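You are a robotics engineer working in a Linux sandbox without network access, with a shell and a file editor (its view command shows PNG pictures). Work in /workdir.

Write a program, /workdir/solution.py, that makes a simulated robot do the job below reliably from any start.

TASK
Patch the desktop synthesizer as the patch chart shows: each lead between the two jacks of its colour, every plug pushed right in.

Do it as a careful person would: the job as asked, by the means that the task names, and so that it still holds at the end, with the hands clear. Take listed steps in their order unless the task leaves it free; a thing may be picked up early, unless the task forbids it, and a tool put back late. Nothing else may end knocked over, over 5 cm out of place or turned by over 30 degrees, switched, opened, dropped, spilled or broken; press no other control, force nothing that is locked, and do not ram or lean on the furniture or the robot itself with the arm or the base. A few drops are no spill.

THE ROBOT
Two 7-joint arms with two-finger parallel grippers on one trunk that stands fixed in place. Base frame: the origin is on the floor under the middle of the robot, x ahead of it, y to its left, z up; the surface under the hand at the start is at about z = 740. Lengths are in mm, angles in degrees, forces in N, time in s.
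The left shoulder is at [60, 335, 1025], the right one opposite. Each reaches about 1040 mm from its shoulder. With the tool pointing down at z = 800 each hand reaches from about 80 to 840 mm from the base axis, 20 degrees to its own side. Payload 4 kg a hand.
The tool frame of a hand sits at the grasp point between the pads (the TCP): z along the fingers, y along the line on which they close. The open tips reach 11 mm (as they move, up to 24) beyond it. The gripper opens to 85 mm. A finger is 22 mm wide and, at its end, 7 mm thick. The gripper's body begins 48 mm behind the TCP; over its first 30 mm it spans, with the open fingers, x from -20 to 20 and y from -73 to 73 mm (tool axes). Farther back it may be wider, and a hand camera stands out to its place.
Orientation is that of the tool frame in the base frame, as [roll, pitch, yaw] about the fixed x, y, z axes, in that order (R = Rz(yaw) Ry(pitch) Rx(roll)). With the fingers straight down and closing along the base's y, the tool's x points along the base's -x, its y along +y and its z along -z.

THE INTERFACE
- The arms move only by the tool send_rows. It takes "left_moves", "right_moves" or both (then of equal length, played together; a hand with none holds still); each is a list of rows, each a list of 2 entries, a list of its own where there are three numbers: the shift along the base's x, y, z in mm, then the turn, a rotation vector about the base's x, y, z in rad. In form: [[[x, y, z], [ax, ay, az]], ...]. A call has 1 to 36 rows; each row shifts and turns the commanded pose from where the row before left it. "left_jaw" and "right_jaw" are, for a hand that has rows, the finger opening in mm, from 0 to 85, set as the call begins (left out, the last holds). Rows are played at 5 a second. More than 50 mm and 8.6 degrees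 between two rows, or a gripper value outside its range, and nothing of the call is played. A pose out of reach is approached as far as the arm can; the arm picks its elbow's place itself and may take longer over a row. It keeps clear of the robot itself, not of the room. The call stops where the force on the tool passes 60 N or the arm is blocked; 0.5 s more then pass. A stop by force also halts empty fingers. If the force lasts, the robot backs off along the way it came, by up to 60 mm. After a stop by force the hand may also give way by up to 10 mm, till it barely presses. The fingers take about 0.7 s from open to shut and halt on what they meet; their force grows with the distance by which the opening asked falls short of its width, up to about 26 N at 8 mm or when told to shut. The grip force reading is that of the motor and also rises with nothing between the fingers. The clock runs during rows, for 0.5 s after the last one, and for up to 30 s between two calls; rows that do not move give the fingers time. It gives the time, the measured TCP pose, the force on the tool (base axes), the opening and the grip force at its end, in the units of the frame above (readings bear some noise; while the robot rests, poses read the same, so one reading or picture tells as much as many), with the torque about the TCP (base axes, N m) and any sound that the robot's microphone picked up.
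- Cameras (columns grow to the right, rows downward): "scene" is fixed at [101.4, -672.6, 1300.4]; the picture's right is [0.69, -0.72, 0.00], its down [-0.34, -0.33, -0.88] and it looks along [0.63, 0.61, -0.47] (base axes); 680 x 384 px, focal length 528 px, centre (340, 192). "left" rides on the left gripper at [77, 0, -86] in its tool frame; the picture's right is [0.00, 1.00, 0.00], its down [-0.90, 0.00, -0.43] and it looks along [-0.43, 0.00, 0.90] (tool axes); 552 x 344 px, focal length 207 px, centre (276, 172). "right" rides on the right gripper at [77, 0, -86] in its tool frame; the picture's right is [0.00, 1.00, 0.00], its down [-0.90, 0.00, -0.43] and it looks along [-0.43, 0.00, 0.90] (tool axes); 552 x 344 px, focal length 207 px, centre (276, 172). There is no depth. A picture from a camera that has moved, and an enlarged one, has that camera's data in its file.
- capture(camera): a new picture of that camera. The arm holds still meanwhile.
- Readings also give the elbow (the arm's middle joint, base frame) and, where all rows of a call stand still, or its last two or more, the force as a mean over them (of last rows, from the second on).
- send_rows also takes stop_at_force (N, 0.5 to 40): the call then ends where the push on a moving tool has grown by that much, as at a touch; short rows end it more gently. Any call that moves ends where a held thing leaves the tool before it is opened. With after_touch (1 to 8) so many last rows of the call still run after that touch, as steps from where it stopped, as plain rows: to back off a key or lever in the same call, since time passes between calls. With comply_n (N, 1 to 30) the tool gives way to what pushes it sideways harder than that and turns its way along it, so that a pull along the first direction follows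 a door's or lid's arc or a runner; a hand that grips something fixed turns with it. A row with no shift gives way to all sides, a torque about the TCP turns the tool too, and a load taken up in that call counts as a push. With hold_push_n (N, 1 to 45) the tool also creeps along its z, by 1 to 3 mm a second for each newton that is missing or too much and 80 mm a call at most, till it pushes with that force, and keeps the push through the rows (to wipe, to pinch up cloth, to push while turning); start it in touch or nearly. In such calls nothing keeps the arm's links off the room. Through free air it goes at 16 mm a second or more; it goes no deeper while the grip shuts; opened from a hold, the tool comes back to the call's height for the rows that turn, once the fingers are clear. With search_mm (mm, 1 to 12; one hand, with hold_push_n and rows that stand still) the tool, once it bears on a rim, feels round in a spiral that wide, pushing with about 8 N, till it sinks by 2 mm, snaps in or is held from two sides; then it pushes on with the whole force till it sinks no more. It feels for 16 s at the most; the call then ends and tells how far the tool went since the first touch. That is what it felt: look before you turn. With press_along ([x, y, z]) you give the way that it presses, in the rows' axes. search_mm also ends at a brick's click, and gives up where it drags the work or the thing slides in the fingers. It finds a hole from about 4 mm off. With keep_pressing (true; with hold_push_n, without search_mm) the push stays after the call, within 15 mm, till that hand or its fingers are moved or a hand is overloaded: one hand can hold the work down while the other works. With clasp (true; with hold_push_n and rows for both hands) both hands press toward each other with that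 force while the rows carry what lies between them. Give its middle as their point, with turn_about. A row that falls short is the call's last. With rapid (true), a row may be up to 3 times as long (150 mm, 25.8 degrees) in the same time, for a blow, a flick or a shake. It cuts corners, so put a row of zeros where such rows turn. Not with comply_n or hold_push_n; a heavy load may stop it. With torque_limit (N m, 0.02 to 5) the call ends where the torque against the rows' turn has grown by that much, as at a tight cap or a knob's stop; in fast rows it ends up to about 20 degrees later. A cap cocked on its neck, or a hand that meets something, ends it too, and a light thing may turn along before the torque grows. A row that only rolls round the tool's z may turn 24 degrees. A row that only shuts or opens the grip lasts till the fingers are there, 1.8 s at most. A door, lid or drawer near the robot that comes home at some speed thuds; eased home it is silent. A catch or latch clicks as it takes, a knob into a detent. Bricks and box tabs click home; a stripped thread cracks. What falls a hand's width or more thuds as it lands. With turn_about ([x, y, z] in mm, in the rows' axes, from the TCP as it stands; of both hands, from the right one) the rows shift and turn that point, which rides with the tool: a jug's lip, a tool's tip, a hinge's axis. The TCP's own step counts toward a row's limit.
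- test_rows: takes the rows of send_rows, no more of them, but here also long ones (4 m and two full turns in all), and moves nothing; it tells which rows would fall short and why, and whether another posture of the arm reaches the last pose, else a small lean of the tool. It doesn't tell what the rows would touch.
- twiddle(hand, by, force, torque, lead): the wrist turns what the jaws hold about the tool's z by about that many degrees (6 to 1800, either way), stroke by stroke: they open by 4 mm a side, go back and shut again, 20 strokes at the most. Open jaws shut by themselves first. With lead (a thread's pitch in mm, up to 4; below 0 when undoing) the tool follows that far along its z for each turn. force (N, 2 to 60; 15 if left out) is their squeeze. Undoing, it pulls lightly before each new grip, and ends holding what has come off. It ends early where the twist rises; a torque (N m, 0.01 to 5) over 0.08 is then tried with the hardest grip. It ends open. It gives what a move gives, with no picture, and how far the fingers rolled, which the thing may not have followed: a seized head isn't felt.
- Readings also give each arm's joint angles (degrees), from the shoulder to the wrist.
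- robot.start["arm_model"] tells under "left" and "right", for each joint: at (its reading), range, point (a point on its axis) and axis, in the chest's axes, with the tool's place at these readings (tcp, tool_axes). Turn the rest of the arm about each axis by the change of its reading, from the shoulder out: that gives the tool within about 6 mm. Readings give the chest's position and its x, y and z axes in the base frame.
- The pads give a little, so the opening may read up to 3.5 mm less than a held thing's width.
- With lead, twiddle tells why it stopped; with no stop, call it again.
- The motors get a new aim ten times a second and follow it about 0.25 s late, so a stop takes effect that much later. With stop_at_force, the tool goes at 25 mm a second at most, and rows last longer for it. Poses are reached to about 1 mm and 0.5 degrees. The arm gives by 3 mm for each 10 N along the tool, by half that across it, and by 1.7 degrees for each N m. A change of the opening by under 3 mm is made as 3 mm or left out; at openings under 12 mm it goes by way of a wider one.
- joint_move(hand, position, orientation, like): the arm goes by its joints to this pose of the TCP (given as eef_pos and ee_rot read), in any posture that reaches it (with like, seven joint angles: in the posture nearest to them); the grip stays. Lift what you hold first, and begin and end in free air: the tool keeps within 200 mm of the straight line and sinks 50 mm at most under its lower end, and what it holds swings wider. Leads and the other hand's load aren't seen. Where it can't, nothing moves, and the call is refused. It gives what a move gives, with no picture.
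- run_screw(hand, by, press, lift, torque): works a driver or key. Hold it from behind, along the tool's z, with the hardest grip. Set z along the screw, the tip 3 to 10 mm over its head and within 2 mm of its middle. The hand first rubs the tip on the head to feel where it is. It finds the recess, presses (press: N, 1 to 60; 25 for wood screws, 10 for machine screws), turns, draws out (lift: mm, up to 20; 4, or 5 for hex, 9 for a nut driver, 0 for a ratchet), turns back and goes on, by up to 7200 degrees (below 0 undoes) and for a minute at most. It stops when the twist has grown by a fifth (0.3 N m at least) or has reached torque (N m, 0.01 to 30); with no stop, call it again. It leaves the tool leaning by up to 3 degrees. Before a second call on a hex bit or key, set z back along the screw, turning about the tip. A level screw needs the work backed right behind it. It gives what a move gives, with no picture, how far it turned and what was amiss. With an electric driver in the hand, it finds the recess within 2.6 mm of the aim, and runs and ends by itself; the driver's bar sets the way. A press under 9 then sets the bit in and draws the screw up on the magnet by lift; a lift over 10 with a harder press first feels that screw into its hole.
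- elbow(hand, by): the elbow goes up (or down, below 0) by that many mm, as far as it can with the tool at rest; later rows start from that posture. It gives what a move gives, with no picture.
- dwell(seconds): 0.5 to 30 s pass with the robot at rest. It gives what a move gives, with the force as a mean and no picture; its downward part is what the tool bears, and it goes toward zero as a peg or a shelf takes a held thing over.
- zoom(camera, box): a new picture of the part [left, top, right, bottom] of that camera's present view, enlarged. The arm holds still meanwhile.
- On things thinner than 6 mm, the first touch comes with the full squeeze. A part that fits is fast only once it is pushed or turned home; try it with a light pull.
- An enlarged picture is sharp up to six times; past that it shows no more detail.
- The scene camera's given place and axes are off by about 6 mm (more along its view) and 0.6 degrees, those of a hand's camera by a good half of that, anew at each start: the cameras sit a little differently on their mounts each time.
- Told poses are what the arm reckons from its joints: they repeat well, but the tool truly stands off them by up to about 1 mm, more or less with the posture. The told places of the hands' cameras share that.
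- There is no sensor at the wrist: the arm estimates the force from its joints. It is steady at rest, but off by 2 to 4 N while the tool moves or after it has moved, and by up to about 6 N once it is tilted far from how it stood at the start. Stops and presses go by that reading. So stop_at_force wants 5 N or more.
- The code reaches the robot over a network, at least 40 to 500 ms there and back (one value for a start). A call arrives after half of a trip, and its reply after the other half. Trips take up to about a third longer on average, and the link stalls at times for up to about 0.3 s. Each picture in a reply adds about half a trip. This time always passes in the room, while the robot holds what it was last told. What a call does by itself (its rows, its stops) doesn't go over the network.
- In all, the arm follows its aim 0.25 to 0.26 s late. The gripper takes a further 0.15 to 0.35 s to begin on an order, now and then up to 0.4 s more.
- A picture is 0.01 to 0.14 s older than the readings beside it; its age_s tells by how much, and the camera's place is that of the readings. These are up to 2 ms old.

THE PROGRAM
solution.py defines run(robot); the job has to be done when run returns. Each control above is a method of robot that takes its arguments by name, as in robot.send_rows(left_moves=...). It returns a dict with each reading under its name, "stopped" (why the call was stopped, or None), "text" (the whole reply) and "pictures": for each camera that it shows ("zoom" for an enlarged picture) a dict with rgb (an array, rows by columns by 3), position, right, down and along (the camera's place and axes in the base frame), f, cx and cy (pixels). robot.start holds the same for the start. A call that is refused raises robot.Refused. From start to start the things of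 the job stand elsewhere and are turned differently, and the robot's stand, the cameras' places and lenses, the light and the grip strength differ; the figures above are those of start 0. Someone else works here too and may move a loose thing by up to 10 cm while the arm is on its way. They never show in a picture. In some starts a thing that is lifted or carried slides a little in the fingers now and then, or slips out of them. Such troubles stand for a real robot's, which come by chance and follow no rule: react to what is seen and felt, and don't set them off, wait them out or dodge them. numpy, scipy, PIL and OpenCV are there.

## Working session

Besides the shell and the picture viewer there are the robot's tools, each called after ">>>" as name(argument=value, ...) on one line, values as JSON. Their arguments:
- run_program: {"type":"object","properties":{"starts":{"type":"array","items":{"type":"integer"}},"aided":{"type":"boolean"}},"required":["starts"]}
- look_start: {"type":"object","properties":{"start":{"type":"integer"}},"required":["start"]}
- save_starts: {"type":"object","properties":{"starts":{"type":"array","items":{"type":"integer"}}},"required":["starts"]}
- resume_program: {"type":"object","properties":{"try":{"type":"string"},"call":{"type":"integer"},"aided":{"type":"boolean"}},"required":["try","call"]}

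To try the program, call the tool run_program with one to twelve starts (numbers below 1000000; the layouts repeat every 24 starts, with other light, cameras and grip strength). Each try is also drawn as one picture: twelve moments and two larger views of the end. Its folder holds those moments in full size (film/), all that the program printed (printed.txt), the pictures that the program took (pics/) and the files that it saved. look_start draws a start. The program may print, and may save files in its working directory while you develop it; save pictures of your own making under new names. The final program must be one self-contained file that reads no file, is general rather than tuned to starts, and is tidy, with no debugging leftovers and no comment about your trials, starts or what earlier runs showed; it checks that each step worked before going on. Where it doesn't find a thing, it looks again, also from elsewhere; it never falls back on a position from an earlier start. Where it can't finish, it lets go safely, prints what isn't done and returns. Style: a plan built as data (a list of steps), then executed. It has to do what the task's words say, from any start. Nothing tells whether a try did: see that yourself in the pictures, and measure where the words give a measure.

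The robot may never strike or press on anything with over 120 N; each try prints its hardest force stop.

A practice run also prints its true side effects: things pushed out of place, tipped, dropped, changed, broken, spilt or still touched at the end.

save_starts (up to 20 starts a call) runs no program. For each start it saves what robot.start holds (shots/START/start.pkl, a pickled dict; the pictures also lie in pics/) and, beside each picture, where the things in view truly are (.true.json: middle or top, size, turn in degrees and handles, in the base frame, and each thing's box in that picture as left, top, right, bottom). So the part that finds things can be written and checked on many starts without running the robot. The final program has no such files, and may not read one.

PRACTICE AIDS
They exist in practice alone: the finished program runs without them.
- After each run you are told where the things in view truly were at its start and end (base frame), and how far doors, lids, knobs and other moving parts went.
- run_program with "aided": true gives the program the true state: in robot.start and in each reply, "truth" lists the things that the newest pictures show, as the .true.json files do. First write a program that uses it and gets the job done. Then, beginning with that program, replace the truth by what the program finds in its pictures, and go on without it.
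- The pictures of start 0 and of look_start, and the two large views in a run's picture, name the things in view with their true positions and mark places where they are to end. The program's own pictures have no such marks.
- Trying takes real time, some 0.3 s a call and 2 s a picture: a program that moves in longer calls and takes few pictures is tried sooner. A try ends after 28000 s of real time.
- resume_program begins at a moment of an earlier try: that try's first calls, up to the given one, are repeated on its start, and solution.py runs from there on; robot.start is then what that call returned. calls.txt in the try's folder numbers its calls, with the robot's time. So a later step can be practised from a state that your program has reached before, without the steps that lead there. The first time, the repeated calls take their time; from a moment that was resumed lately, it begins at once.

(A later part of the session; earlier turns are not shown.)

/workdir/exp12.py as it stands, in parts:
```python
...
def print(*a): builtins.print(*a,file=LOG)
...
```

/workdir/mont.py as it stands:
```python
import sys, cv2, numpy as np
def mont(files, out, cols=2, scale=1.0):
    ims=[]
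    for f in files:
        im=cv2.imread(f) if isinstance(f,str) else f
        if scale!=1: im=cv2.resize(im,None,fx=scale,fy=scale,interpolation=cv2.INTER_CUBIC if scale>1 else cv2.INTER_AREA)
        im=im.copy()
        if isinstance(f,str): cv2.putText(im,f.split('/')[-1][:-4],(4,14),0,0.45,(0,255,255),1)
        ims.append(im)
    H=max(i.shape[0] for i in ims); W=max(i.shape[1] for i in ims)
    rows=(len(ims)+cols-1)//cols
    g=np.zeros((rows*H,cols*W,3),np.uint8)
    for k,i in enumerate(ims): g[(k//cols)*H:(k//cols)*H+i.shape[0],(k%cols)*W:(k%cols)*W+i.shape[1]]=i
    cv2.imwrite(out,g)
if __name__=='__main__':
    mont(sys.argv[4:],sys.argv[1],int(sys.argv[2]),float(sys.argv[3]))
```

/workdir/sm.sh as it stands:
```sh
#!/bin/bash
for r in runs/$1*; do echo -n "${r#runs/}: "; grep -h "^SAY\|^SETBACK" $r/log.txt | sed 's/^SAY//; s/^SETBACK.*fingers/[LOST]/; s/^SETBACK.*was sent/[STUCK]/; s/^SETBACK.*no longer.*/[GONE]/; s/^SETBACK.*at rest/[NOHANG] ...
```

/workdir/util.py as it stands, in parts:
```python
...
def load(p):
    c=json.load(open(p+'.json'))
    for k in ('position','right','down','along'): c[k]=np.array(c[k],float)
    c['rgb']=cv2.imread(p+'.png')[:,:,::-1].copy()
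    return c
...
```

View /workdir/v/a.png

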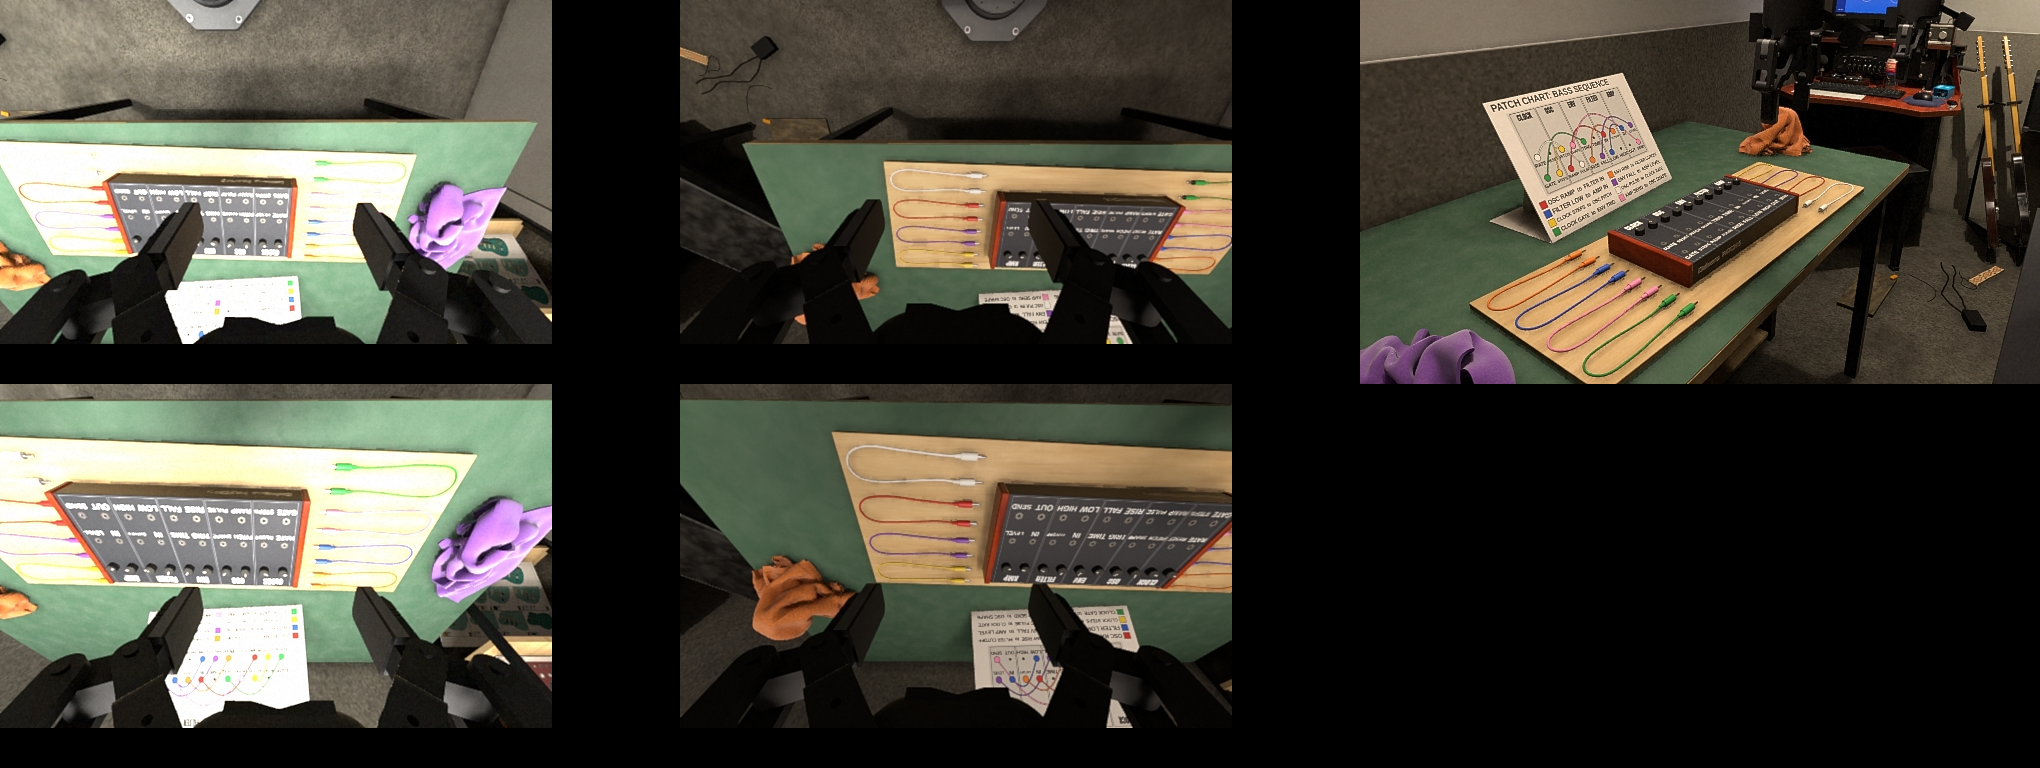

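```bash
cd /workdir; ./sm.sh 036 1000; ./sm.sh 029 700
```

```text
036_start122:  yel 8 pS16 h0.2 yer 5 s 12 px19 px21 pS20 TW(gr 0 28) TW(or 0 8) h0.0 pul 8 pS15 TW(gr 1 30) TW(or 1 8) h-0.3 pur 11 pS10 pS14 h-0.5 rel 8 pS14 pS20 TW(bl 5 4) TW(gr 17 176) TW(or 13 177) h-0.3 THUD rer 9 px9 pS7 pS11 pS15 h-0.5 whr 11 pS13 pS17 TW(or 8 40) h-0.1 whl 1 s 8 pS17 TW(bl 18 4) TW(bl 11 8) TW(or 11 11) h0.1 [GONE] [GONE] [GONE] [GONE] SETBACK the green lead was not found SETBACK the green lead was not found SETBACK the green lead was not found SETBACK the green lead was not found SETBACK the green lead was not found [GONE] [GONE] [GONE] [GONE] [GONE] SETBACK the blue lead was not found SETBACK the blue lead was not found SETBACK the blue lead was not found SETBACK the blue lead was not found SETBACK the blue lead was not found [STUCK] CAUGHT -25 [STUCK] CAUGHT -24 CAUGHT -24 CAUGHT -24 [STUCK] CAUGHT -24 CAUGHT -24 CAUGHT -24 [STUCK] CAUGHT -25 CAUGHT -25 CAUGHT -25 [STUCK] CAUGHT -24 CAUGHT -24 CAUGHT -25 

036_start124:  yel 10 pS14 pS21 h0.4 yer 8 px12 px14 px17 pS20 TW(bl 0 4) TW(gr 0 165) TW(or 0 106) h-0.2 pul 9 pS15 TW(bl 0 5) TW(gr 0 167) TW(or 0 107) h0.1 pur 11 pS12 pS15 h-0.4 rel 9 pS15 h0.0 rer 9 pS11 pS16 h-0.3 whr 3 s 11 pS9 pS13 pS17 h-0.2 whl 6 pS8 pS12 pS18 h0.5 grl 4 s 12 px23 pS18 h0.2 grr 9 pS9 pS13 pS17 h-0.4 pir 9 pS12 pS17 h0.1 pil 1 s 9 px20 pS21 h0.9 RE px15 px20 px24 px26 h0.6 bll 11 pS18 h0.4 blr 9 pS10 pS15 h-0.3 orl 11 pS20 h0.4 orr 9 pS9 pS14 h0.1 

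036_start126:  yel 9 pS18 h0.0 yer 10 pS16 h-0.5 pul 1 s 10 pS16 h-0.4 pur 10 pS13 pS18 h-0.8 rel 7 pS13 pS19 h-0.3 rer 10 pS13 pS18 h-0.6 THUD THUD whr 10 pS13 pS17 h-0.8 whl 6 pS15 TW(bl 11 9) h-0.1 [GONE] [GONE] [GONE] [GONE] THUD SETBACK the green lead was not found SETBACK the green lead was not found SETBACK the green lead was not found SETBACK the green lead was not found SETBACK the green lead was not found [GONE] [GONE] [GONE] [GONE] [GONE] [STUCK] CAUGHT -20 [STUCK] CAUGHT -20 CAUGHT -20 [STUCK] CAUGHT -20 [STUCK] CAUGHT -20 [STUCK] SETBACK the pink lead was not found SETBACK the pink lead was not found SETBACK the pink lead was not found SETBACK the pink lead was not found SETBACK the pink lead was not found 

036_start128:  yel 10 pS17 h-0.1 yer 10 px10 pS10 pS13 pS16 h0.0 pul 1 s 10 px24 px28 h4.1 h5.0 RE pS16 h0.0 pur 9 px10 pS9 pS14 h-0.2 rel 1 s 11 px28 TW(or 1 5) h3.7(5) h5.3(5) RE pS13 pS20 TW(or 0 4) h0.1 rer 10 pS15 TW(bl 5 2) h-0.2 whr 10 pS14 pS17 h-0.4 whl 9 pS14 pS19 h0.1 grl 11 pS17 h-0.5 grr 9 pS7 pS10 pS14 h-0.1 pir 10 pS18 h0.1 pil 10 pS21 h0.6 bll 8 px23 px25 pS20 h-0.4 blr 7 px13 pS13 pS17 h0.0 orl 6 pS16 h-0.3 orr 3 s 11 px21 pS19 h-0.1 

036_start131:  yel 10 pS14 h0.8 RE px16 px23 px29 h0.9 yer 10 pS10 pS15 h-0.2 pul 9 pS12 pS18 h0.6 pur 10 pS12 pS17 h-0.5 rel 8 pS13 pS19 h0.5 rer 10 pS11 pS15 h-0.2 whr 7 px12 pS11 pS14 TW(gr 1 46) h-0.5 whl 1 s 9 px22 px24 pS21 TW(gr 0 110) h-0.4 grl 2 s 10 pS14 pS18 h0.6 grr 8 pS11 pS14 h-0.2 pir 8 pS12 pS17 h0.1 pil 2 s 9 px20 pS19 h0.9 RE px16 px21 px24 px29 TW(bl 1 175) h0.4 bll 4 s 12 px24 px29 h4.3(5) h5.7(5) RE pS14 h0.1 blr 8 pS9 pS13 pS18 h-0.1 orl 3 s 11 pS16 h0.3 orr 4 s 11 pS19 h-0.2 

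036_start132:  yel 8 pS15 h-0.3 yer 10 pS10 pS15 h-0.4 pul 8 pS13 pS17 h-0.2 pur 11 pS12 pS17 TW(bl 2 1) h0.0 rel 8 pS13 pS19 h-0.4 rer 10 pS12 pS17 h0.0 whr 10 pS17 h0.1 whl 7 pS12 pS17 h-0.2 grl 11 pS15 h-0.3 grr 8 pS12 pS16 h-0.1 pir 8 pS15 h-0.3 pil 3 s 12 px22 px23 px27 h4.0 h4.9 RE pS10 pS15 h-0.1 bll 5 s 16 pS22 h1.0(1) RE px10 px15 px19 px24 h-0.1 blr 0 s 9 px19 px22 px26 pS17 h-0.2 orl 12 pS16 h-0.3 orr 7 pS12 pS15 h-0.4 RESEAT 14 h-0.2 

036_start133:  yel 1 s 8 pS10 pS15 h-0.1 yer 7 px14 px18 pS17 h-0.3 pul 1 s 10 pS12 pS17 h-0.1 pur 10 pS14 h-0.3 rel 2 s 11 px18 pS17 h-0.5 rer 9 pS13 pS18 h-0.4 whr 10 pS13 pS18 h-0.2 whl 9 pS12 pS17 h-0.1 grl 10 pS14 pS16 TW(or 0 172) h0.3(1) grr 8 pS11 pS16 TW(or 0 171) h-0.3 pir 7 pS16 h0.1 pil 2 s 9 px16 pS16 TW(or 0 57) h-0.3 bll 8 pS9 pS14 pS17 TW(or 0 64) h-0.1 blr 7 pS11 pS16 h-0.4 orl 8 pS10 pS15 h-0.4 orr 8 px14 pS14 h1.9(2) RE px15 px18 px22 px23 h0.6 

036_start134:  yel 10 pS15 h0.1 yer 9 pS12 pS16 h0.0 pul 9 pS12 pS18 h-0.2 pur 10 pS14 pS19 TW(bl 1 170) h-0.2 rel 6 pS10 pS15 TW(bl 1 7) h-0.1 rer 9 pS11 pS16 h0.0 whr 11 pS11 pS16 h-0.1 whl 9 pS12 pS18 h-0.1 grl 9 pS15 TW(bl 0 176) h0.0 grr 8 pS10 pS14 h0.1 pir 9 pS12 pS18 TW(bl 0 8) h0.0 pil 6 px14 px18 px19 pS22 TW(bl 0 9) h0.4 bll 10 pS20 h-0.1 blr 8 pS13 pS18 h-0.1 orl 9 pS14 pS19 h0.2 orr 6 px11 pS9 pS15 h-0.2 

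036_start135:  yel 1 s 9 pS17 h-0.2 yer 9 pS9 pS13 pS17 h-0.3 pul 0 s 10 pS15 h-0.1 pur 3 s 11 pS12 pS17 h-0.7 rel 1 s 10 pS26 h-0.4 rer 10 pS10 pS14 h-0.6 whr 10 pS10 pS15 h0.2 whl 9 pS13 pS18 h0.0 grl 8 pS16 h-0.2 grr 8 pS10 pS15 h-0.3 pir 1 s 10 px25 px28 TW(bl 4 3) h4.2 h4.6 RE pS13 pS16 h-0.1 pil -1 s 6 px19 px21 px26 pS26 h-0.1 bll 8 px19 pS16 h-0.2 blr 8 pS11 pS17 h-0.5 orl 9 pS15 h-0.2 orr 8 pS10 pS15 h-0.6 

036_start137: SETBACK the chart could not be read 

036_start143:  yel 1 s 7 pS18 h0.0 yer 9 px16 px17 pS18 h1.4(2) RE px11 px14 px17 px21 h0.2 pul 1 s 9 pS15 h-0.3 pur 10 pS14 pS18 h-0.5 rel 1 s 9 pS16 h-0.4 rer 9 pS14 pS18 h-0.4 whr 10 pS12 pS16 h-0.5 whl 1 s 10 pS21 h-0.3 grl 10 pS18 h-0.4 grr 8 pS13 pS17 TW(bl 7 0) TW(or 14 14) h-0.3 [GONE] [GONE] [GONE] [GONE] THUD [GONE] [GONE] [GONE] [GONE] SETBACK the blue lead was not found SETBACK the blue lead was not found SETBACK the blue lead was not found SETBACK the blue lead was not found SETBACK the blue lead was not found SETBACK the pink lead was not found SETBACK the pink lead was not found SETBACK the pink lead was not found SETBACK the pink lead was not found SETBACK the pink lead was not found 

036_start146:  yel 10 pS15 h-0.5 yer 10 px11 pS8 pS12 pS15 h-0.3 pul 9 pS12 pS17 h-0.5 pur 2 s 10 pS7 pS11 pS14 h-0.6 rel 9 pS16 h-0.1 rer 10 pS7 pS11 pS14 h-0.4 whr 10 pS15 h-0.4 whl 9 px19 pS17 h-0.7 grl 11 pS23 h-0.5 grr 9 pS8 pS12 pS16 h-0.1 pir 8 pS11 pS16 h0.1 pil 1 s 9 pS14 h0.0 bll 10 pS14 h-0.9 blr 9 pS8 pS13 pS17 h-0.3 orl 9 pS16 h-0.1 orr 9 pS9 pS15 h-0.2 

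029_start100:  yel 9 pS18 h-0.3 yer 10 pS17 h-0.3 CAUGHT 142 pul 1 s 9 pS18 h-0.8 pur 11 pS19 h-0.4 CAUGHT 142 rel 9 pS16 h-0.2 rer 10 pS9 pS14 pS18 h-0.3 whr 11 pS15 h-0.3 CAUGHT 142 whl 9 pS16 h-0.3 orl -1 s 4 px23 px22 px22 px28 h?(2) AGAIN -18 0 orl 16 px23 px29 px35 px41 h?(2) AGAIN 20 0 orl 16 px24 px30 px36 px42 h?(2) AGAIN -10 -13 orl 16 px21 px28 px34 px40 h?(3) AGAIN -10 13 orl 16 px24 px29 px36 px40 h?(2) [NOHOLE] orl 0 s 8 pS13 pS18 h-0.6 orr 8 px15 pS14 pS18 h-0.2 bll 9 pS15 h-0.7 blr 9 pS19 h-0.7 CAUGHT 147 pir 4 s 13 pS19 h-0.3 pil 0 s 9 px23 px25 pS23 h0.0 grl 9 pS16 h-0.5 grr 6 px12 px16 px17 pS18 h2.6(3) RE px10 px13 px17 px20 h0.0 

029_start101:  yel 8 pS14 pS20 h0.3 yer 9 px11 px10 pS13 pS17 h0.9(1) RE px8 px12 px15 px19 h-0.2 pul 8 pS13 pS18 h-0.3 pur 11 pS19 h0.0 rel 9 pS13 pS17 h-0.3 rer 9 px12 pS10 pS16 h-0.1 whr 10 pS18 h-0.2 whl 8 pS13 pS18 h0.1 orl 10 pS18 h0.0 CAUGHT 143 orr 9 pS12 pS16 h-0.3 bll 10 pS17 h-0.2 CAUGHT 141 blr 7 pS10 pS16 h0.0 pir 8 pS14 pS19 h0.4 pil 7 px13 px17 pS18 h0.2 CAUGHT 149 grl 11 pS13 pS18 h0.2 grr 8 px14 px17 pS17 h-0.3 

029_start102:  yel 10 pS16 h0.2 yer 10 px18 px21 px21 px23 h3.7(4) h4.7(5) RE px13 pS15 h-0.1 pul 8 pS14 pS20 h-0.3 pur 10 pS15 h-0.7 rel 9 pS16 h-0.4 rer 10 pS15 h-0.6 whr 11 pS20 h-0.1 CAUGHT 142 whl 10 pS15 h-0.3 THUD [GONE] [GONE] THUD [GONE] [GONE] SETBACK the green lead was not found SETBACK the green lead was not found SETBACK the green lead was not found SETBACK the green lead was not found THUD SETBACK the green lead was not found [GONE] [GONE] [GONE] [GONE] [GONE] SETBACK the blue lead was not found SETBACK the blue lead was not found SETBACK the blue lead was not found SETBACK the blue lead was not found SETBACK the blue lead was not found SETBACK the pink lead was not found SETBACK the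 pink le

029_start103:  yel 2 s 11 pS25 h-0.2 CAUGHT 145 yer 10 pS16 h0.3 CAUGHT 142 pul 9 pS13 pS18 h0.0 pur 11 pS12 pS17 h0.0 rel 0 s 8 px19 px24 pS21 h0.0 rer 11 pS11 pS16 h0.2 whr 3 s 12 px16 px21 pS18 h0.2 whl 9 pS9 pS15 h0.0 orl 2 s 10 pS14 h0.2 orr 8 pS10 pS16 h0.1 bll 10 pS12 pS17 h0.1 blr 9 pS12 pS17 h-0.2 pir 9 pS15 h0.3 pil 3 s 10 pS13 pS17 h0.5 grl 4 s 12 pS17 h0.1 grr 8 pS12 pS15 h0.1 

029_start105:  yel 10 pS17 h-0.1 yer 10 px12 pS11 pS16 h0.1 pul 9 pS13 pS18 h-0.4 pur 3 s 12 pS12 pS16 h-0.5 rel 9 pS12 pS18 h0.3 rer 2 s 10 pS11 pS15 h-0.2 whr 2 s 10 pS10 pS15 h0.2 whl 9 pS10 pS15 h-0.1 orl 8 pS11 pS16 h-0.1 orr 9 pS18 h0.2 CAUGHT 149 bll 8 pS6 pS11 pS16 h-0.4 blr 10 pS12 pS16 h0.1 pir 9 pS12 pS18 h0.1 pil 1 s 9 px22 px26 px31 px34 h6.2 h6.0 RE pS12 pS17 h0.0 grl 11 pS13 pS20 h0.0 grr 6 px12 pS10 pS14 h-0.3 

029_start106:  yel 7 pS16 h-0.5 yer 9 pS15 h-0.4 CAUGHT 142 pul 8 pS16 h-0.2 pur 10 pS13 pS17 h-0.2 rel 7 pS18 h-0.4 rer 8 px9 px13 pS12 pS17 h-0.4 [NOHANG] whr 10 pS18 h-0.1 CAUGHT 143 whl 2 s 11 pS26 h0.1 CAUGHT 148 orl 7 pS18 h-0.3 orr 8 pS10 pS16 h0.0 bll 9 pS18 h-0.4 blr 1 s 10 px18 px20 pS17 h-0.5 pir 8 pS13 pS18 h0.4 pil 8 pS17 h-0.1 grl 9 pS17 h-0.7 grr 8 px13 px15 pS18 h-0.4 

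029_start96:  yel 8 pS10 pS15 h-0.3 yer 10 px14 px15 pS18 h1.5(2) RE px12 px14 px18 px22 h-0.4 pul 10 pS19 h-0.3 CAUGHT 146 pur 11 pS13 pS18 h-0.6 rel 2 s 9 pS9 pS16 h-0.5 rer 7 px12 pS10 pS15 h-0.9 whr 10 pS12 pS17 h-0.7 whl 7 px9 pS6 pS12 pS18 h0.3 orl 8 pS10 pS15 h-0.5 orr 10 pS13 pS18 h-0.9 bll -1 s 3 px19 px22 px24 px27 h?(9) AGAIN -18 0 bll 8 px16 px18 px15 px18 h?(3) AGAIN 20 0 bll 15 px20 px24 px29 px32 h?(5) AGAIN -10 -13 bll 15 px16 px21 px24 px29 h?(6) AGAIN -10 13 bll 15 px18 px23 px28 px31 h?(6) [NOHOLE] bll 1 s 10 pS10 pS14 h-0.6 blr 8 pS13 pS18 h-1.1 pir 10 pS14 pS19 h-0.5 pil 8 px14 px17 px21 px22 h0.2 CAUGHT 154 grl 0 s 11 pS20 h-0.7 grr 9 pS10 pS14 pS18 h-1.1 

029_start97:  yel 6 pS15 h0.1 yer 7 px14 pS13 pS17 h-0.6 pul 0 s 9 pS17 h-0.4 pur 10 pS15 h-0.3 rel 0 s 10 px25 pS20 h-0.3 rer 9 pS14 pS19 h-0.5 whr 10 pS19 h-0.2 whl 9 pS15 h-0.1 orl 10 pS15 h-0.3 orr 1 s 10 pS22 h-0.4 CAUGHT 149 bll 10 pS21 h-0.3 CAUGHT 143 blr 8 pS15 h-0.2 pir 8 pS18 h0.3 pil 0 s 9 pS16 h0.0 grl 10 pS16 h-0.1 grr 7 pS15 h-0.3 

029_start98:  yel 9 pS14 h-0.1 yer 8 px11 px14 px18 px22 h4.6(5) h5.3(6) RE px13 pS12 pS15 h-0.3 pul 9 pS16 h0.1 pur 11 pS12 pS17 h-0.5 rel 9 pS18 h-0.3 rer 10 pS11 pS16 h-0.5 whr 10 pS15 h0.0 CAUGHT 142 whl 8 pS14 pS19 h-0.3 THUD orl 10 pS14 h0.0 THUD orr 7 pS12 pS17 h-0.1 [GONE] [GONE] [GONE] SETBACK the green lead was not found SETBACK the green lead was not found SETBACK the green lead was not found SETBACK the green lead was not found SETBACK the green lead was not found [STUCK] CAUGHT 21 [STUCK] CAUGHT 20 [STUCK] CAUGHT 21 [STUCK] CAUGHT 20 [STUCK] CAUGHT 20 SETBACK the pink lead was not found SETBACK the pink lead was not found SETBACK the pink lead was not found SETBACK the pink lead was not foun

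029_start99:  yel 8 pS14 h-0.4 yer 9 px12 px15 px15 pS19 h1.7(2) RE px10 px12 px16 px20 h0.9(1) pul 8 pS14 pS19 h-0.9 pur 11 pS22 h-0.2 CAUGHT 143 rel 1 s 8 pS19 h-0.6 rer 10 pS19 h-0.5 CAUGHT 143 whr 10 pS18 h0.0 whl 9 pS16 h-0.2 orl 9 pS16 h-0.2 orr 8 pS13 pS18 h-0.1 bll 12 pS20 h-0.6 blr 9 pS14 pS19 h-0.2 pir 10 pS15 h-0.1 pil 2 s 9 px19 pS21 h0.1 grl 3 s 11 px25 pS21 h-1.0 grr 7 px17 pS14 pS19 h0.0 
```

```bash
cd /workdir; awk '/===== plug_in purple/{f=1} /===== pick red/{f=0} f' runs/036_start124/log.txt | cut -c1-190 | head -80; sed -n 288,312p s3_job.py
```

```text
===== plug_in purple 5
call 84
   t 145.2 l [623.6, 114.4, 859.0] [-179.8, 36.7, 159.9] F [-0.8, -3.2, -0.4] w 10.9 q [-11, 47, -49, 110, 103, 31, 91]
   t 145.2 r [668.9, -60.5, 971.1] [-180.0, 34.7, -159.9] F [-0.8, 2.1, -0.3] w 11.5 q [-7, 45, -59, 88, 69, 46, 126]
  pic 32 left real 298
   t 148.7 l [623.9, 115.5, 839.8] [179.5, 37.2, 160.2] F [-0.7, -3.0, -0.3] w 10.9 q [-10, 49, -49, 111, 110, 34, 85]
   !! stopped in row 13 (left hand): the force on the tool changed by as much as was asked; the commanded pose now lies on the row's line, as far along as the tool got ["stopped in row 13 (l
SAY  pul 9
   t 152.4 l [623.0, 115.5, 834.5] [179.4, 38.2, 160.1] F [0.7, -1.4, 15.0] w 10.9 q [-10, 50, -49, 112, 114, 35, 81]
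   !! None ['heard: snap']
SAY pS15
SAY TW(bl 0 5)
SAY TW(gr 0 167)
SAY TW(or 0 107)
   t 153.7 l [623.9, 115.3, 834.9] [179.6, 37.1, 160.3] F [1.6, -0.9, 0.8] w 10.9 q [-10, 50, -48, 111, 111, 34, 84]
   t 154.9 l [623.4, 115.1, 835.3] [-179.8, 37.1, 160.7] F [-2.6, -1.1, -0.4] w 16.8 q [-10, 50, -48, 111, 111, 33, 84]
  pic 33 left real 325
SAY h0.1
   t 156.2 l [623.4, 115.2, 835.2] [-179.8, 37.0, 160.7] F [-2.6, -1.1, -0.3] w 19.5 q [-10, 50, -48, 111, 111, 33, 84]
   t 161.9 l [583.5, 129.7, 955.5] [-179.8, 37.1, 160.7] F [1.1, -2.4, -1.4] w 19.5 q [-18, 32, -57, 112, 78, 30, 110]
   t 164.3 l [541.2, 345.6, 1021.7] [179.7, 25.0, 179.8] F [0.4, -3.9, -0.7] w 19.5 q [-58, 28, -79, 105, 46, 51, 142]
===== plug_in purple 19
call 95
   t 166.8 r [663.2, -32.7, 853.6] [-180.0, 34.8, -159.8] F [-0.3, 1.4, -1.6] w 11.5 q [2, 52, -46, 94, 87, 36, 105]
  pic 34 right real 345
   t 170.4 r [663.8, -34.0, 832.6] [179.9, 35.7, -160.3] F [0.7, 2.4, 0.4] w 11.5 q [3, 53, -44, 95, 94, 34, 97]
   !! stopped in row 13 (right hand): the force on the tool changed by as much as was asked; the commanded pose now lies on the row's line, as far along as the tool got ["stopped in row 13 (
SAY  pur 11
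   t 174.2 r [663.1, -34.2, 827.4] [179.9, 36.3, -160.3] F [3.6, 5.3, 11.5] w 11.5 q [3, 54, -43, 96, 97, 33, 94]
   !! None ['heard: snap']
SAY pS12
   t 175.5 r [662.9, -34.2, 827.3] [-180.0, 36.6, -160.3] F [3.4, 4.4, 15.2] w 11.5 q [3, 54, -43, 96, 98, 33, 93]
SAY pS15
   t 176.8 r [663.7, -33.9, 827.7] [179.9, 35.1, -160.4] F [2.6, 4.8, -1.7] w 11.5 q [3, 54, -43, 95, 93, 34, 98]
   t 178.0 r [662.5, -34.1, 828.7] [179.9, 35.1, -160.4] F [-0.8, 3.8, -1.4] w 17.3 q [3, 54, -43, 95, 93, 34, 98]
  pic 35 right real 369
SAY h-0.4
   t 179.4 r [662.4, -33.8, 828.5] [179.9, 35.1, -160.4] F [-0.8, 3.8, -1.3] w 20.0 q [3, 54, -43, 95, 93, 34, 98]
   t 185.0 r [625.2, -48.1, 948.6] [179.9, 35.1, -160.4] F [0.0, 2.2, -0.8] w 20.0 q [-4, 41, -54, 97, 74, 40, 114]
   t 186.9 r [538.6, -192.1, 1019.2] [179.9, 25.1, -180.0] F [0.3, 1.9, -0.9] w 20.0 q [-26, 26, -67, 102, 48, 54, 121]

    def take_anew(self, colour, hand):
        """Lets a plug that lies awkwardly in the fingers dangle from the other hand, and catches it."""
        arms, holder = self.arms, OTHER[hand]
        position, axes = self.hang_pose(holder)
        arms.move({holder: [(position - 90 * UP, axes)]}, 36)
        arms.move({hand: [self.catch_pose(hand, self.hang_point(holder), 30, 70)], holder: [(position, axes)]}, 30)
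        arms.grip(hand, 46)
        del self.held[hand]
        self.catch(colour)

    def make_ready(self, colour):
        """Brings both plugs over the synthesizer, each in a grip to plug in from."""
        self.both(self.ready_pose, easing=5)
        self.check_grips()
        for hand in [hand for hand, grip in self.held.items() if not grip.handy]:
            self.take_anew(colour, hand)
            self.both(self.ready_pose, easing=5)
        self.follow_synth()

    # ---- plugging in

    def over(self, hand, jack, offset, grip=None):
        """Pose that holds the plug upright with its tip at an offset from a jack."""
        grip = grip or self.held[hand]
```

```bash
cd /workdir; cat e11.py; ./sm.sh 039 600; python3 - <<'E'
import json,numpy as np
for s in (0,1,2,5):
    T=[]
    import glob
    for f in glob.glob(f'/workdir/shots/{s}/pics/*.true.json'):
        d=json.load(open(f)); d=d if isinstance(d,list) else d.get('things',d)
        T+=d
    seen={}
    for t in T:
        if 'plug' in t['name'] or 'lead' in t['name']: seen[(t['name'],tuple(t['centre']))]=t
    print(s,sorted((k[0][:14],k[1]) for k in seen))
E
```

```text
def twitch(job): pass
def run(robot):
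    job = Job(Counted(robot)); arms = job.arms
    execute(job, SURVEY)
    scene = View(robot.start['pictures']['scene'], None, None, np.zeros(9))
    boxes = []
    for side in (1, -1):
        px = scene.project([job.near_synth(x, y * side, -40) for x in (-140, 150) for y in (225, 265)])
        boxes.append([int(v) for v in (*np.clip(px.min(0) - 4, 0, [670, 374]), *np.clip(px.max(0) + 4, 10, [680, 384]))])
    known = {}
    def watch(tag):
        s = ''; n = 0
        for box in boxes:
            for t in robot.zoom(camera='scene', box=box)['truth']:
                c = t['name'].split()[0]
                if 'plug' not in t['name'] or c not in job.lying: continue
                n += 1
                p = np.array(t['centre']); old = known.setdefault(c, [])
                near = min(range(len(old)), key=lambda k: np.linalg.norm(old[k] - p), default=None)
                if len(old) < 2 and (near is None or np.linalg.norm(old[near] - p) > 25): old.append(p); continue
                d = np.linalg.norm(old[near] - p)
                if d > 1.8: s += f' {c[:2]}{near}:{d:.0f}'; old[near] = p
                if d > 15: job.lying.pop(c, None)
        note('W', tag, n, s)
    watch('first')
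    execute(job, job.steps_for('yellow')[:3])
    h = 'left'
    def to(jack):
        job.go({h: [job.over(h, jack, o) for o in (100 * UP, 10 * UP)], 'right': [job.over('right', jack, np.array([0, -190, z]), UPRIGHT) for z in (150., 90.)]}, 36)
        return job.find_hole(h, jack)
    watch('ready')
    if not to(4): return
    arms.shift(h, [3 * UP])
    for k in range(4):
        arms.wait(25); watch('light%d' % round(arms.reading['left_force'][2]))
    for jack in (4, 0):
        way = 0.28 * unit((SHOULDER[h] - job.jacks[jack]) * [1, 1, 0]) - UP
        if jack == 0: to(0)
        for k in range(9):
            z = arms.pose(h)[0][2]; arms.snapped = False
            arms.shift(h, [way * 3] * 7)
            travel = 21
            if jack == 4 and k == 0:
                watch('snap4')
                for _ in range(3): arms.wait(20); watch('load%d' % round(arms.reading['left_force'][2]))
            arms.shift(h, [(-travel * way - (z - arms.pose(h)[0][2] - 1) * UP) / 3] * 3)
            watch(('snap' if arms.snapped else 'nosn') + str(jack))
            arms.move({h: [job.over(h, jack, 4 * UP)]}, 4, 1)
            watch('pop' + str(jack))
            if k < 8 and not job.find_hole(h, jack): break
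    finish()
039_start122:  yel 9 POP yel 2 s 9 POP yel 7 POP yel 9 POP yel 9 POP yel 9 POP yel 9 POP yel 9 POP yel 9 POP yel 10 POP yel 9 POP yel 10 POP yel 9 POP yel 10 POP yel 9 POP yel 9 POP yel 9 POP yel 2 s 11 POP 

039_start124:  yel 9 POP yel 10 POP yel 10 POP yel 8 POP yel 3 s 11 POP yel 10 POP yel 10 POP yel 11 POP yel 10 POP yel 10 POP yel 7 POP yel 10 POP yel 10 POP yel 10 POP yel 11 POP yel 11 POP yel 11 POP yel 8 POP 

039_start126:  yel 9 POP yel 8 POP yel 2 s 11 POP yel 10 POP yel 5 s 12 POP yel 5 s 14 POP yel 14 POP yel 12 POP yel 14 POP yel 14 POP yel 14 POP yel 14 POP THUD yel 15 POP yel 13 POP yel 15 POP yel 15 POP yel 15 POP yel 15 POP 

039_start128:  yel 9 POP yel 2 s 9 POP yel 10 POP yel 10 POP yel 9 POP yel 10 POP yel 10 POP yel 11 POP yel 10 POP yel 11 POP yel 10 POP yel 10 POP yel 11 POP yel 11 POP yel 10 POP yel 11 POP yel 11 POP yel 11 POP 

039_start132:  yel 9 POP yel 9 POP yel 11 POP yel 3 s 12 POP yel 5 yel 5 s 13 POP yel 12 POP yel 6 yel 5 s 13 POP yel 14 POP yel 14 POP yel 7 yel 9 yel 15 POP yel 12 POP yel 8 yel 16 POP yel 13 POP 

039_start133:  yel 9 POP yel 9 POP yel 10 POP yel 11 POP yel 10 POP yel 3 s 11 POP yel 11 POP yel 11 POP yel 12 POP yel 11 POP yel 11 POP yel 11 POP yel 11 POP yel 11 POP yel 12 POP yel 12 POP yel 12 POP yel 12 POP 

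039_start135:  yel 0 s 9 POP yel 2 s 12 yel 3 s 11 yel 8 yel 5 s 12 POP yel 11 POP yel 12 POP yel 5 s 13 POP yel 11 POP yel 5 s 13 POP yel 12 POP yel 4 s 13 POP yel 12 POP yel 4 s 13 POP yel 5 POP yel 4 s 14 POP yel 12 POP yel 5 POP 

039_start143:  yel 8 POP yel 6 POP yel 7 POP yel 9 POP yel 2 s 10 POP yel 7 POP yel 10 POP yel 7 POP yel 2 s 11 POP yel 10 POP yel 10 POP yel 10 POP yel 7 POP yel 11 POP yel 10 POP yel 11 POP yel 10 POP yel 10 POP 

0 [('blue patch plu', (712.0, 256.0, 760.0)), ('blue patch plu', (750.0, 257.0, 760.0)), ('blue synth lea', (730.0, 365.0, 756.0)), ('green patch pl', (560.0, 255.0, 760.0)), ('green patch pl', (598.0, 255.0, 760.0)), ('green synth le', (578.0, 363.0, 756.0)), ('orange patch p', (788.0, 257.0, 760.0)), ('orange patch p', (826.0, 257.0, 760.0)), ('orange synth l', (806.0, 365.0, 756.0)), ('purple synth l', (736.0, -328.0, 756.0)), ('red patch plug', (640.0, -220.0, 760.0)), ('red patch plug', (678.0, -220.0, 760.0)), ('red synth lead', (660.0, -328.0, 756.0)), ('yellow patch p', (792.0, -219.0, 760.0)), ('yellow patch p', (830.0, -219.0, 760.0)), ('yellow synth l', (812.0, -327.0, 756.0))]
1 [('blue patch plu', (714.0, 257.0, 760.0)), ('blue patch plu', (752.0, 257.0, 760.0)), ('blue synth lea', (733.0, 365.0, 756.0)), ('green patch pl', (562.0, 257.0, 760.0)), ('green patch pl', (600.0, 257.0, 760.0)), ('green synth le', (581.0, 365.0, 756.0)), ('orange patch p', (790.0, 257.0, 760.0)), ('orange patch p', (828.0, 257.0, 760.0)), ('orange synth l', (809.0, 365.0, 756.0)), ('purple synth l', (733.0, -328.0, 756.0)), ('red patch plug', (638.0, -220.0, 760.0)), ('red patch plug', (676.0, -220.0, 760.0)), ('red synth lead', (657.0, -328.0, 756.0)), ('yellow patch p', (790.0, -220.0, 760.0)), ('yellow patch p', (828.0, -220.0, 760.0)),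 ('yellow synth l', (809.0, -328.0, 756.0))]
2 [('blue patch plu', (726.0, 368.0, 760.0)), ('blue patch plu', (764.0, 367.0, 760.0)), ('blue synth lea', (748.0, 475.0, 756.0)), ('green patch pl', (574.0, 372.0, 760.0)), ('green patch pl', (612.0, 371.0, 760.0)), ('green synth le', (596.0, 480.0, 756.0)), ('orange patch p', (802.0, 365.0, 760.0)), ('orange patch p', (840.0, 364.0, 760.0)), ('orange synth l', (824.0, 473.0, 756.0)), ('purple synth l', (727.0, -217.0, 756.0)), ('red patch plug', (635.0, -106.0, 760.0)), ('red patch plug', (673.0, -107.0, 760.0)), ('red synth lead', (651.0, -215.0, 756.0)), ('yellow patch p', (787.0, -110.0, 760.0)), ('yellow patch p', (825.0, -112.0, 760.0)), ('yellow synth l', (803.0, -219.0, 756.0))]
5 [('blue patch plu', (705.0, 274.0, 760.0)), ('blue patch plu', (743.0, 274.0, 760.0)), ('blue synth lea', (724.0, 382.0, 756.0)), ('green patch pl', (553.0, 274.0, 760.0)), ('green patch pl', (591.0, 274.0, 760.0)), ('green synth le', (572.0, 382.0, 756.0)), ('orange patch p', (781.0, 274.0, 760.0)), ('orange patch p', (819.0, 274.0, 760.0)), ('orange synth l', (800.0, 382.0, 756.0)), ('purple synth l', (724.0, -310.0, 756.0)), ('red patch plug', (629.0, -202.0, 760.0)), ('red patch plug', (667.0, -202.0, 760.0)), ('red synth lead', (648.0, -310.0, 756.0)), ('yellow patch p', (781.0, -202.0, 760.0)), ('yellow patch p', (819.0, -202.0, 760.0)), ('yellow synth l', (800.0, -310.0, 756.0))]
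```

```bash
cd /workdir; for r in runs/039*; do echo $r; grep -n "^W .*:" $r/log.txt | head -5; done; for r in runs/037* runs/038*; do echo $r; grep -n "^W .*:\|TW(" $r/log.txt | head -5; done; cat runs/036_start122/printed.txt | tail -5 | cut -c1-300
```

```text
runs/039_start122
runs/039_start124
runs/039_start126
183:W snap4 13  re0:18
runs/039_start128
runs/039_start132
runs/039_start133
157:W snap4 16  bl0:2
235:W snap0 16  gr0:2
runs/039_start135
runs/039_start143
runs/037_start122
49:W pick 45.9 78  re635:0,0,0,0,-1 bl726:0,0,0,0,2 bl764:0,0,0,0,-1 gr574:0,0,0,0,2 gr612:0,0,0,0,-2 or802:0,0,0,0,1 or840:0,0,0,0,-1
51:W pick 49.6 91  re635:0,0,0,0,3 bl726:0,0,0,0,-2 bl764:0,0,0,0,1 gr574:0,0,0,0,-2 gr612:0,0,0,0,2 or802:0,0,0,0,-1 or840:0,0,0,0,1
83:W bring 81.4 167  re635:0,0,0,0,1
87:W find_hole 85.7 179  re635:0,0,0,0,1 gr574:0,0,0,0,1 gr612:0,0,0,0,-2
91:W push 90.2 189  gr574:0,0,0,0,1
runs/037_start124
49:W pick 36.2 66  re636:0,0,0,0,-1 bl717:0,0,0,0,2 bl754:0,0,0,0,-1 gr565:0,0,0,0,2 gr602:0,0,0,0,-2 or793:0,0,0,0,1 or830:0,0,0,0,-1
51:W pick 39.3 77  re636:0,0,0,0,1 re674:0,0,0,0,-1 bl717:0,0,0,0,-2 bl754:0,0,0,0,1 gr565:0,0,0,0,-2 gr602:0,0,0,0,2 or793:0,0,0,0,-1 or830:0,0,0,0,1
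87:W find_hole 66.4 156  re636:0,0,0,0,-1
91:W push 70.3 166  or830:0,0,0,0,1
107:W park 84.1 193  or830:0,0,0,0,-1
runs/037_start126
49:W pick 43.6 75  re641:0,0,0,0,-1 bl713:0,0,0,0,2 bl751:0,0,0,0,-1 gr561:0,0,0,0,2 gr599:0,0,0,0,-2 or789:0,0,0,0,1 or827:0,0,0,0,-2
51:W pick 47.1 88  re641:0,0,0,0,1 re679:0,0,0,0,-1 bl713:0,0,0,0,-2 bl751:0,0,0,0,1 gr561:0,0,0,0,-2 gr599:0,0,0,0,2 or789:0,0,0,0,-1 or827:0,0,0,0,1
87:W find_hole 81.1 174  or827:0,0,0,0,1
96:W loosen 88.8 193  re679:0,0,0,0,1
102:W lift_clear 97.2 212  re641:0,0,0,0,-1
runs/038_start122
runs/038_start124
runs/038_start126
runs/038_start128
runs/038_start132
runs/038_start133
runs/038_start135
runs/038_start143
Setback: a hand did not get where it was sent
Setback: a hand did not get where it was sent
Setback: a hand did not get where it was sent
Setback: a hand did not get where it was sent
Not done: green, orange, blue, pink
```

View /workdir/runs/036_start143/film.png

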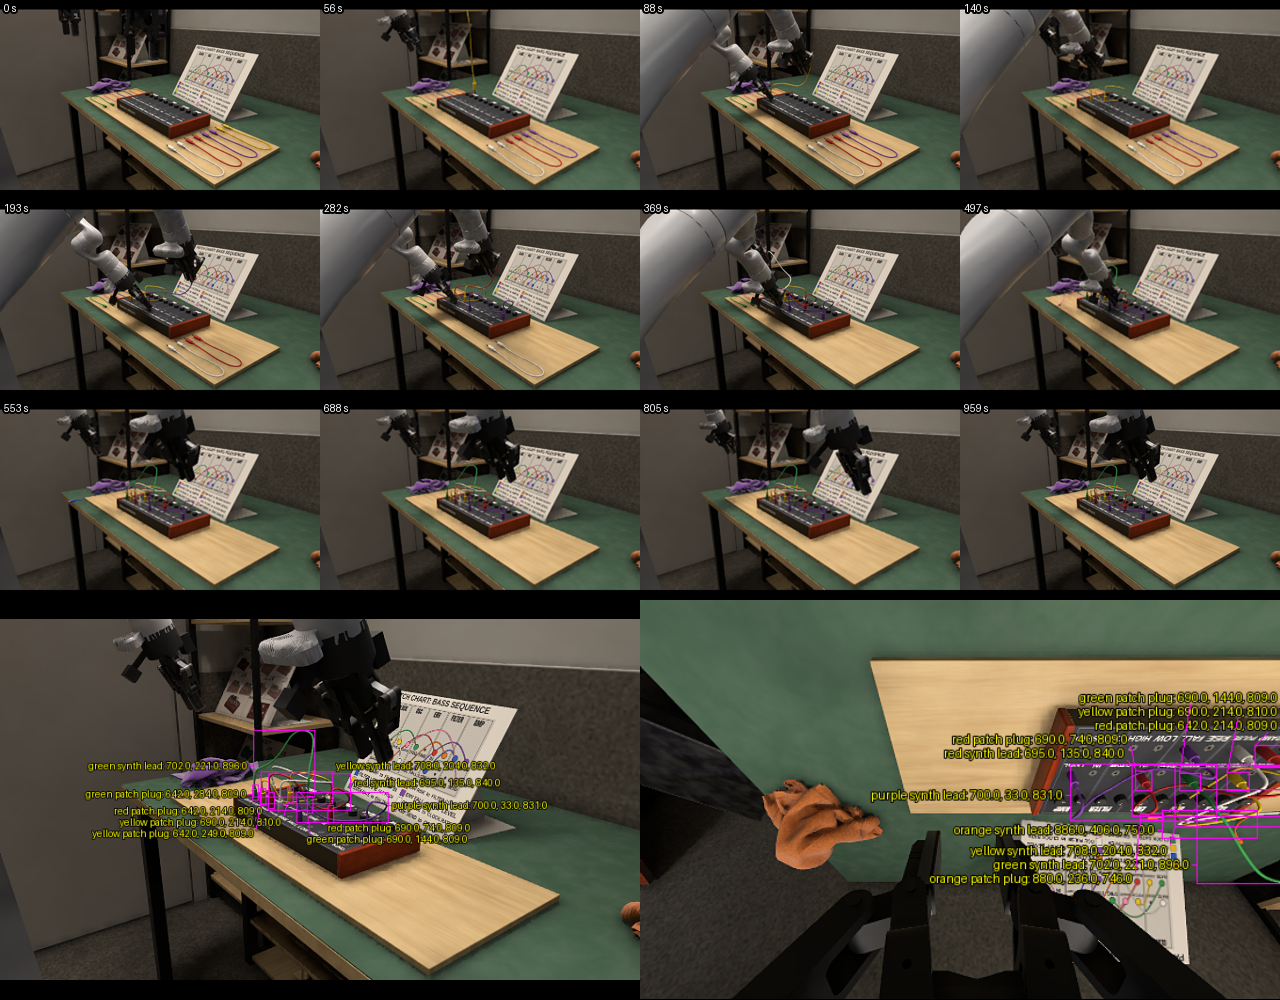

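```bash
cd /workdir; cat t32.py | head -40; ls runs/039_start133/pics | wc -l
```

```text
import sys,re,glob
import numpy as np
for r in sorted(glob.glob('runs/029*')):
    L=open(r+'/log.txt').read().split('\n'); out=[]
    for i,l in enumerate(L):
        if l.startswith('pick ') and not l.endswith('[]'):
            try:
                a,b=[re.match(r'   t ([\d.]+) \w \[(.*?)\] \[(.*?)\].* q \[(.*)\]',x) for x in [x for x in L[i+1:i+6] if x.startswith('   t')][:2]]
                p,q=np.array(eval(a[2])),np.array(eval(b[2]))
                out.append(f"{l.split()[1][:2]} {float(b[1])-float(a[1]):.1f}s d{(q-p).round().astype(int).tolist()} az{eval(a[3])[2]:.0f} q4={eval(a[4])[3]}")
            except Exception as e: pass
    print(r[9:],' | '.join(o for o in out if o[:2] in ('or','ye','bl')))
232
```

```bash
cd /workdir; cat > t33.py <<'E'
import glob,json,cv2,numpy as np,sys
from mont import mont
out=[]
for r in sorted(glob.glob('runs/039*')):
    fs=[f for f in sorted(glob.glob(r+'/pics/*_zoom.png'))]
    groups={}
    for f in fs:
        j=json.load(open(f[:-4]+'.json'))
        if j['position'][2]>1250: groups.setdefault((round(j['cx']),round(j['cy'])),[]).append(f)
    for g in groups.values():
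        ims=[cv2.GaussianBlur(cv2.imread(f).astype(np.float32),(0,0),1.2) for f in g]
        d=[int((np.abs(a/a.mean()-b/b.mean()).max(-1)>0.3).sum()) for a,b in zip(ims,ims[1:])]
        print(r[9:],len(g),' '.join(map(str,d)))
E
python3 t33.py | cut -c1-260
```

```text
start122 46 137 3110 0 0 0 0 0 0 0 0 0 0 0 0 0 0 0 0 0 0 0 0 0 0 0 0 0 41940 13515 14248 14508 14030 13777 13445 13363 13807 13717 13300 13586 13586 13492 13686 13647 15188 14434
start122 46 228572 93640 311 4 0 127064 13 10 0 58658 120802 144844 157295 123607 142630 140623 143838 101816 114006 127304 144219 132688 134948 108385 111790 105658 134947 206729 174844 178116 189162 175739 166932 161607 168078 166052 173981 147051 142697 154
start124 46 60983 217565 32 381 73 27813 25 339 37 13174 31926 31462 31693 31505 31390 31800 32326 32256 31769 31263 32823 32549 31851 32172 32013 31699 32393 148874 23541 23765 23555 23435 22967 23274 23042 22788 23640 23807 24033 24013 23038 22993 23577 2328
start124 46 9855 20 0 0 0 0 0 0 0 0 0 0 0 0 0 0 0 0 0 0 0 0 0 0 0 0 0 1974 0 0 0 0 0 0 0 0 0 0 0 0 0 0 0 0 0
start126 46 2859 143848 294 1 0 52001 26 3 4 24726 67706 67706 65534 71026 73361 71264 70234 77848 77947 88203 87811 75255 73958 73156 76556 78307 72188 122618 28364 28404 28499 28676 28499 28244 28292 28113 28765 29234 28888 28875 28834 28628 28751 28804 2855
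start126 46 11226 0 0 0 0 0 0 0 0 0 0 0 0 0 0 0 0 0 0 0 0 0 0 0 0 67746 67441 63133 23268 7223 10254 12284 14941 20833 14366 7278 9792 5967 1911 1250 1254 0 8019 8011 377
start126 2 0
start132 46 14319 166622 1098 876 0 15771 0 2 1 6214 20108 19716 20215 21447 21685 23180 22806 19818 19911 22405 22645 21895 19213 17324 19273 23401 23937 69440 13006 12957 13262 6992 12269 13463 12955 13614 13547 13328 13200 6369 11070 13509 13819 13511 13173
start132 46 8718 0 0 0 0 0 0 0 0 0 0 0 0 0 0 0 0 0 0 0 0 0 0 0 0 0 0 1212 0 0 0 0 0 0 0 0 0 0 0 0 0 0 0 0 0
start135 46 22238 187064 213 0 0 44316 130 86 25800 21860 69720 58289 59886 64163 65818 57629 57214 66758 65802 62954 64924 65830 64517 69521 69157 64225 65168 157128 25180 24868 24671 26070 26230 25164 24891 25842 26284 25863 25463 27192 27652 25458 25090 254
start135 46 10923 0 0 0 0 0 0 0 0 0 0 0 0 0 0 0 0 0 0 0 0 0 0 0 0 0 0 31 0 0 0 0 0 0 0 0 0 0 0 0 0 0 0 0 0
```

```bash
cd /workdir; cat > t34.py <<'E'
import glob,json,cv2,numpy as np,sys
from mont import mont
def groups(r):
    G={}
    for f in sorted(glob.glob(r+'/pics/*_zoom.png')):
        j=json.load(open(f[:-4]+'.json'))
        if j['position'][2]>1250 or 1: G.setdefault((round(j['cx']),round(j['cy']),round(j['position'][2])),[]).append(f)
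    return [g for g in G.values() if len(g)>20]
g=groups('runs/039_start126')[1]
ims=[cv2.imread(g[k]) for k in (24,25,26,27)]
for r in ('runs/039_start133',):
    G=groups(r); print([len(x) for x in G])
    W=[l for l in open(r+'/log.txt') if l.startswith('W ')]
    ks=[i for i,l in enumerate(W) if ':' in l]; print(ks)
    for k in ks:
        for gg in G:
            pass
    for gg in G[:1]:
        ims+=[cv2.imread(gg[k]) for k0 in ks for k in (k0-2,k0)]
mont(ims,'v/a.png',4,0.7)
E
python3 t34.py
```

```text
[46, 46]
[22, 36]
```

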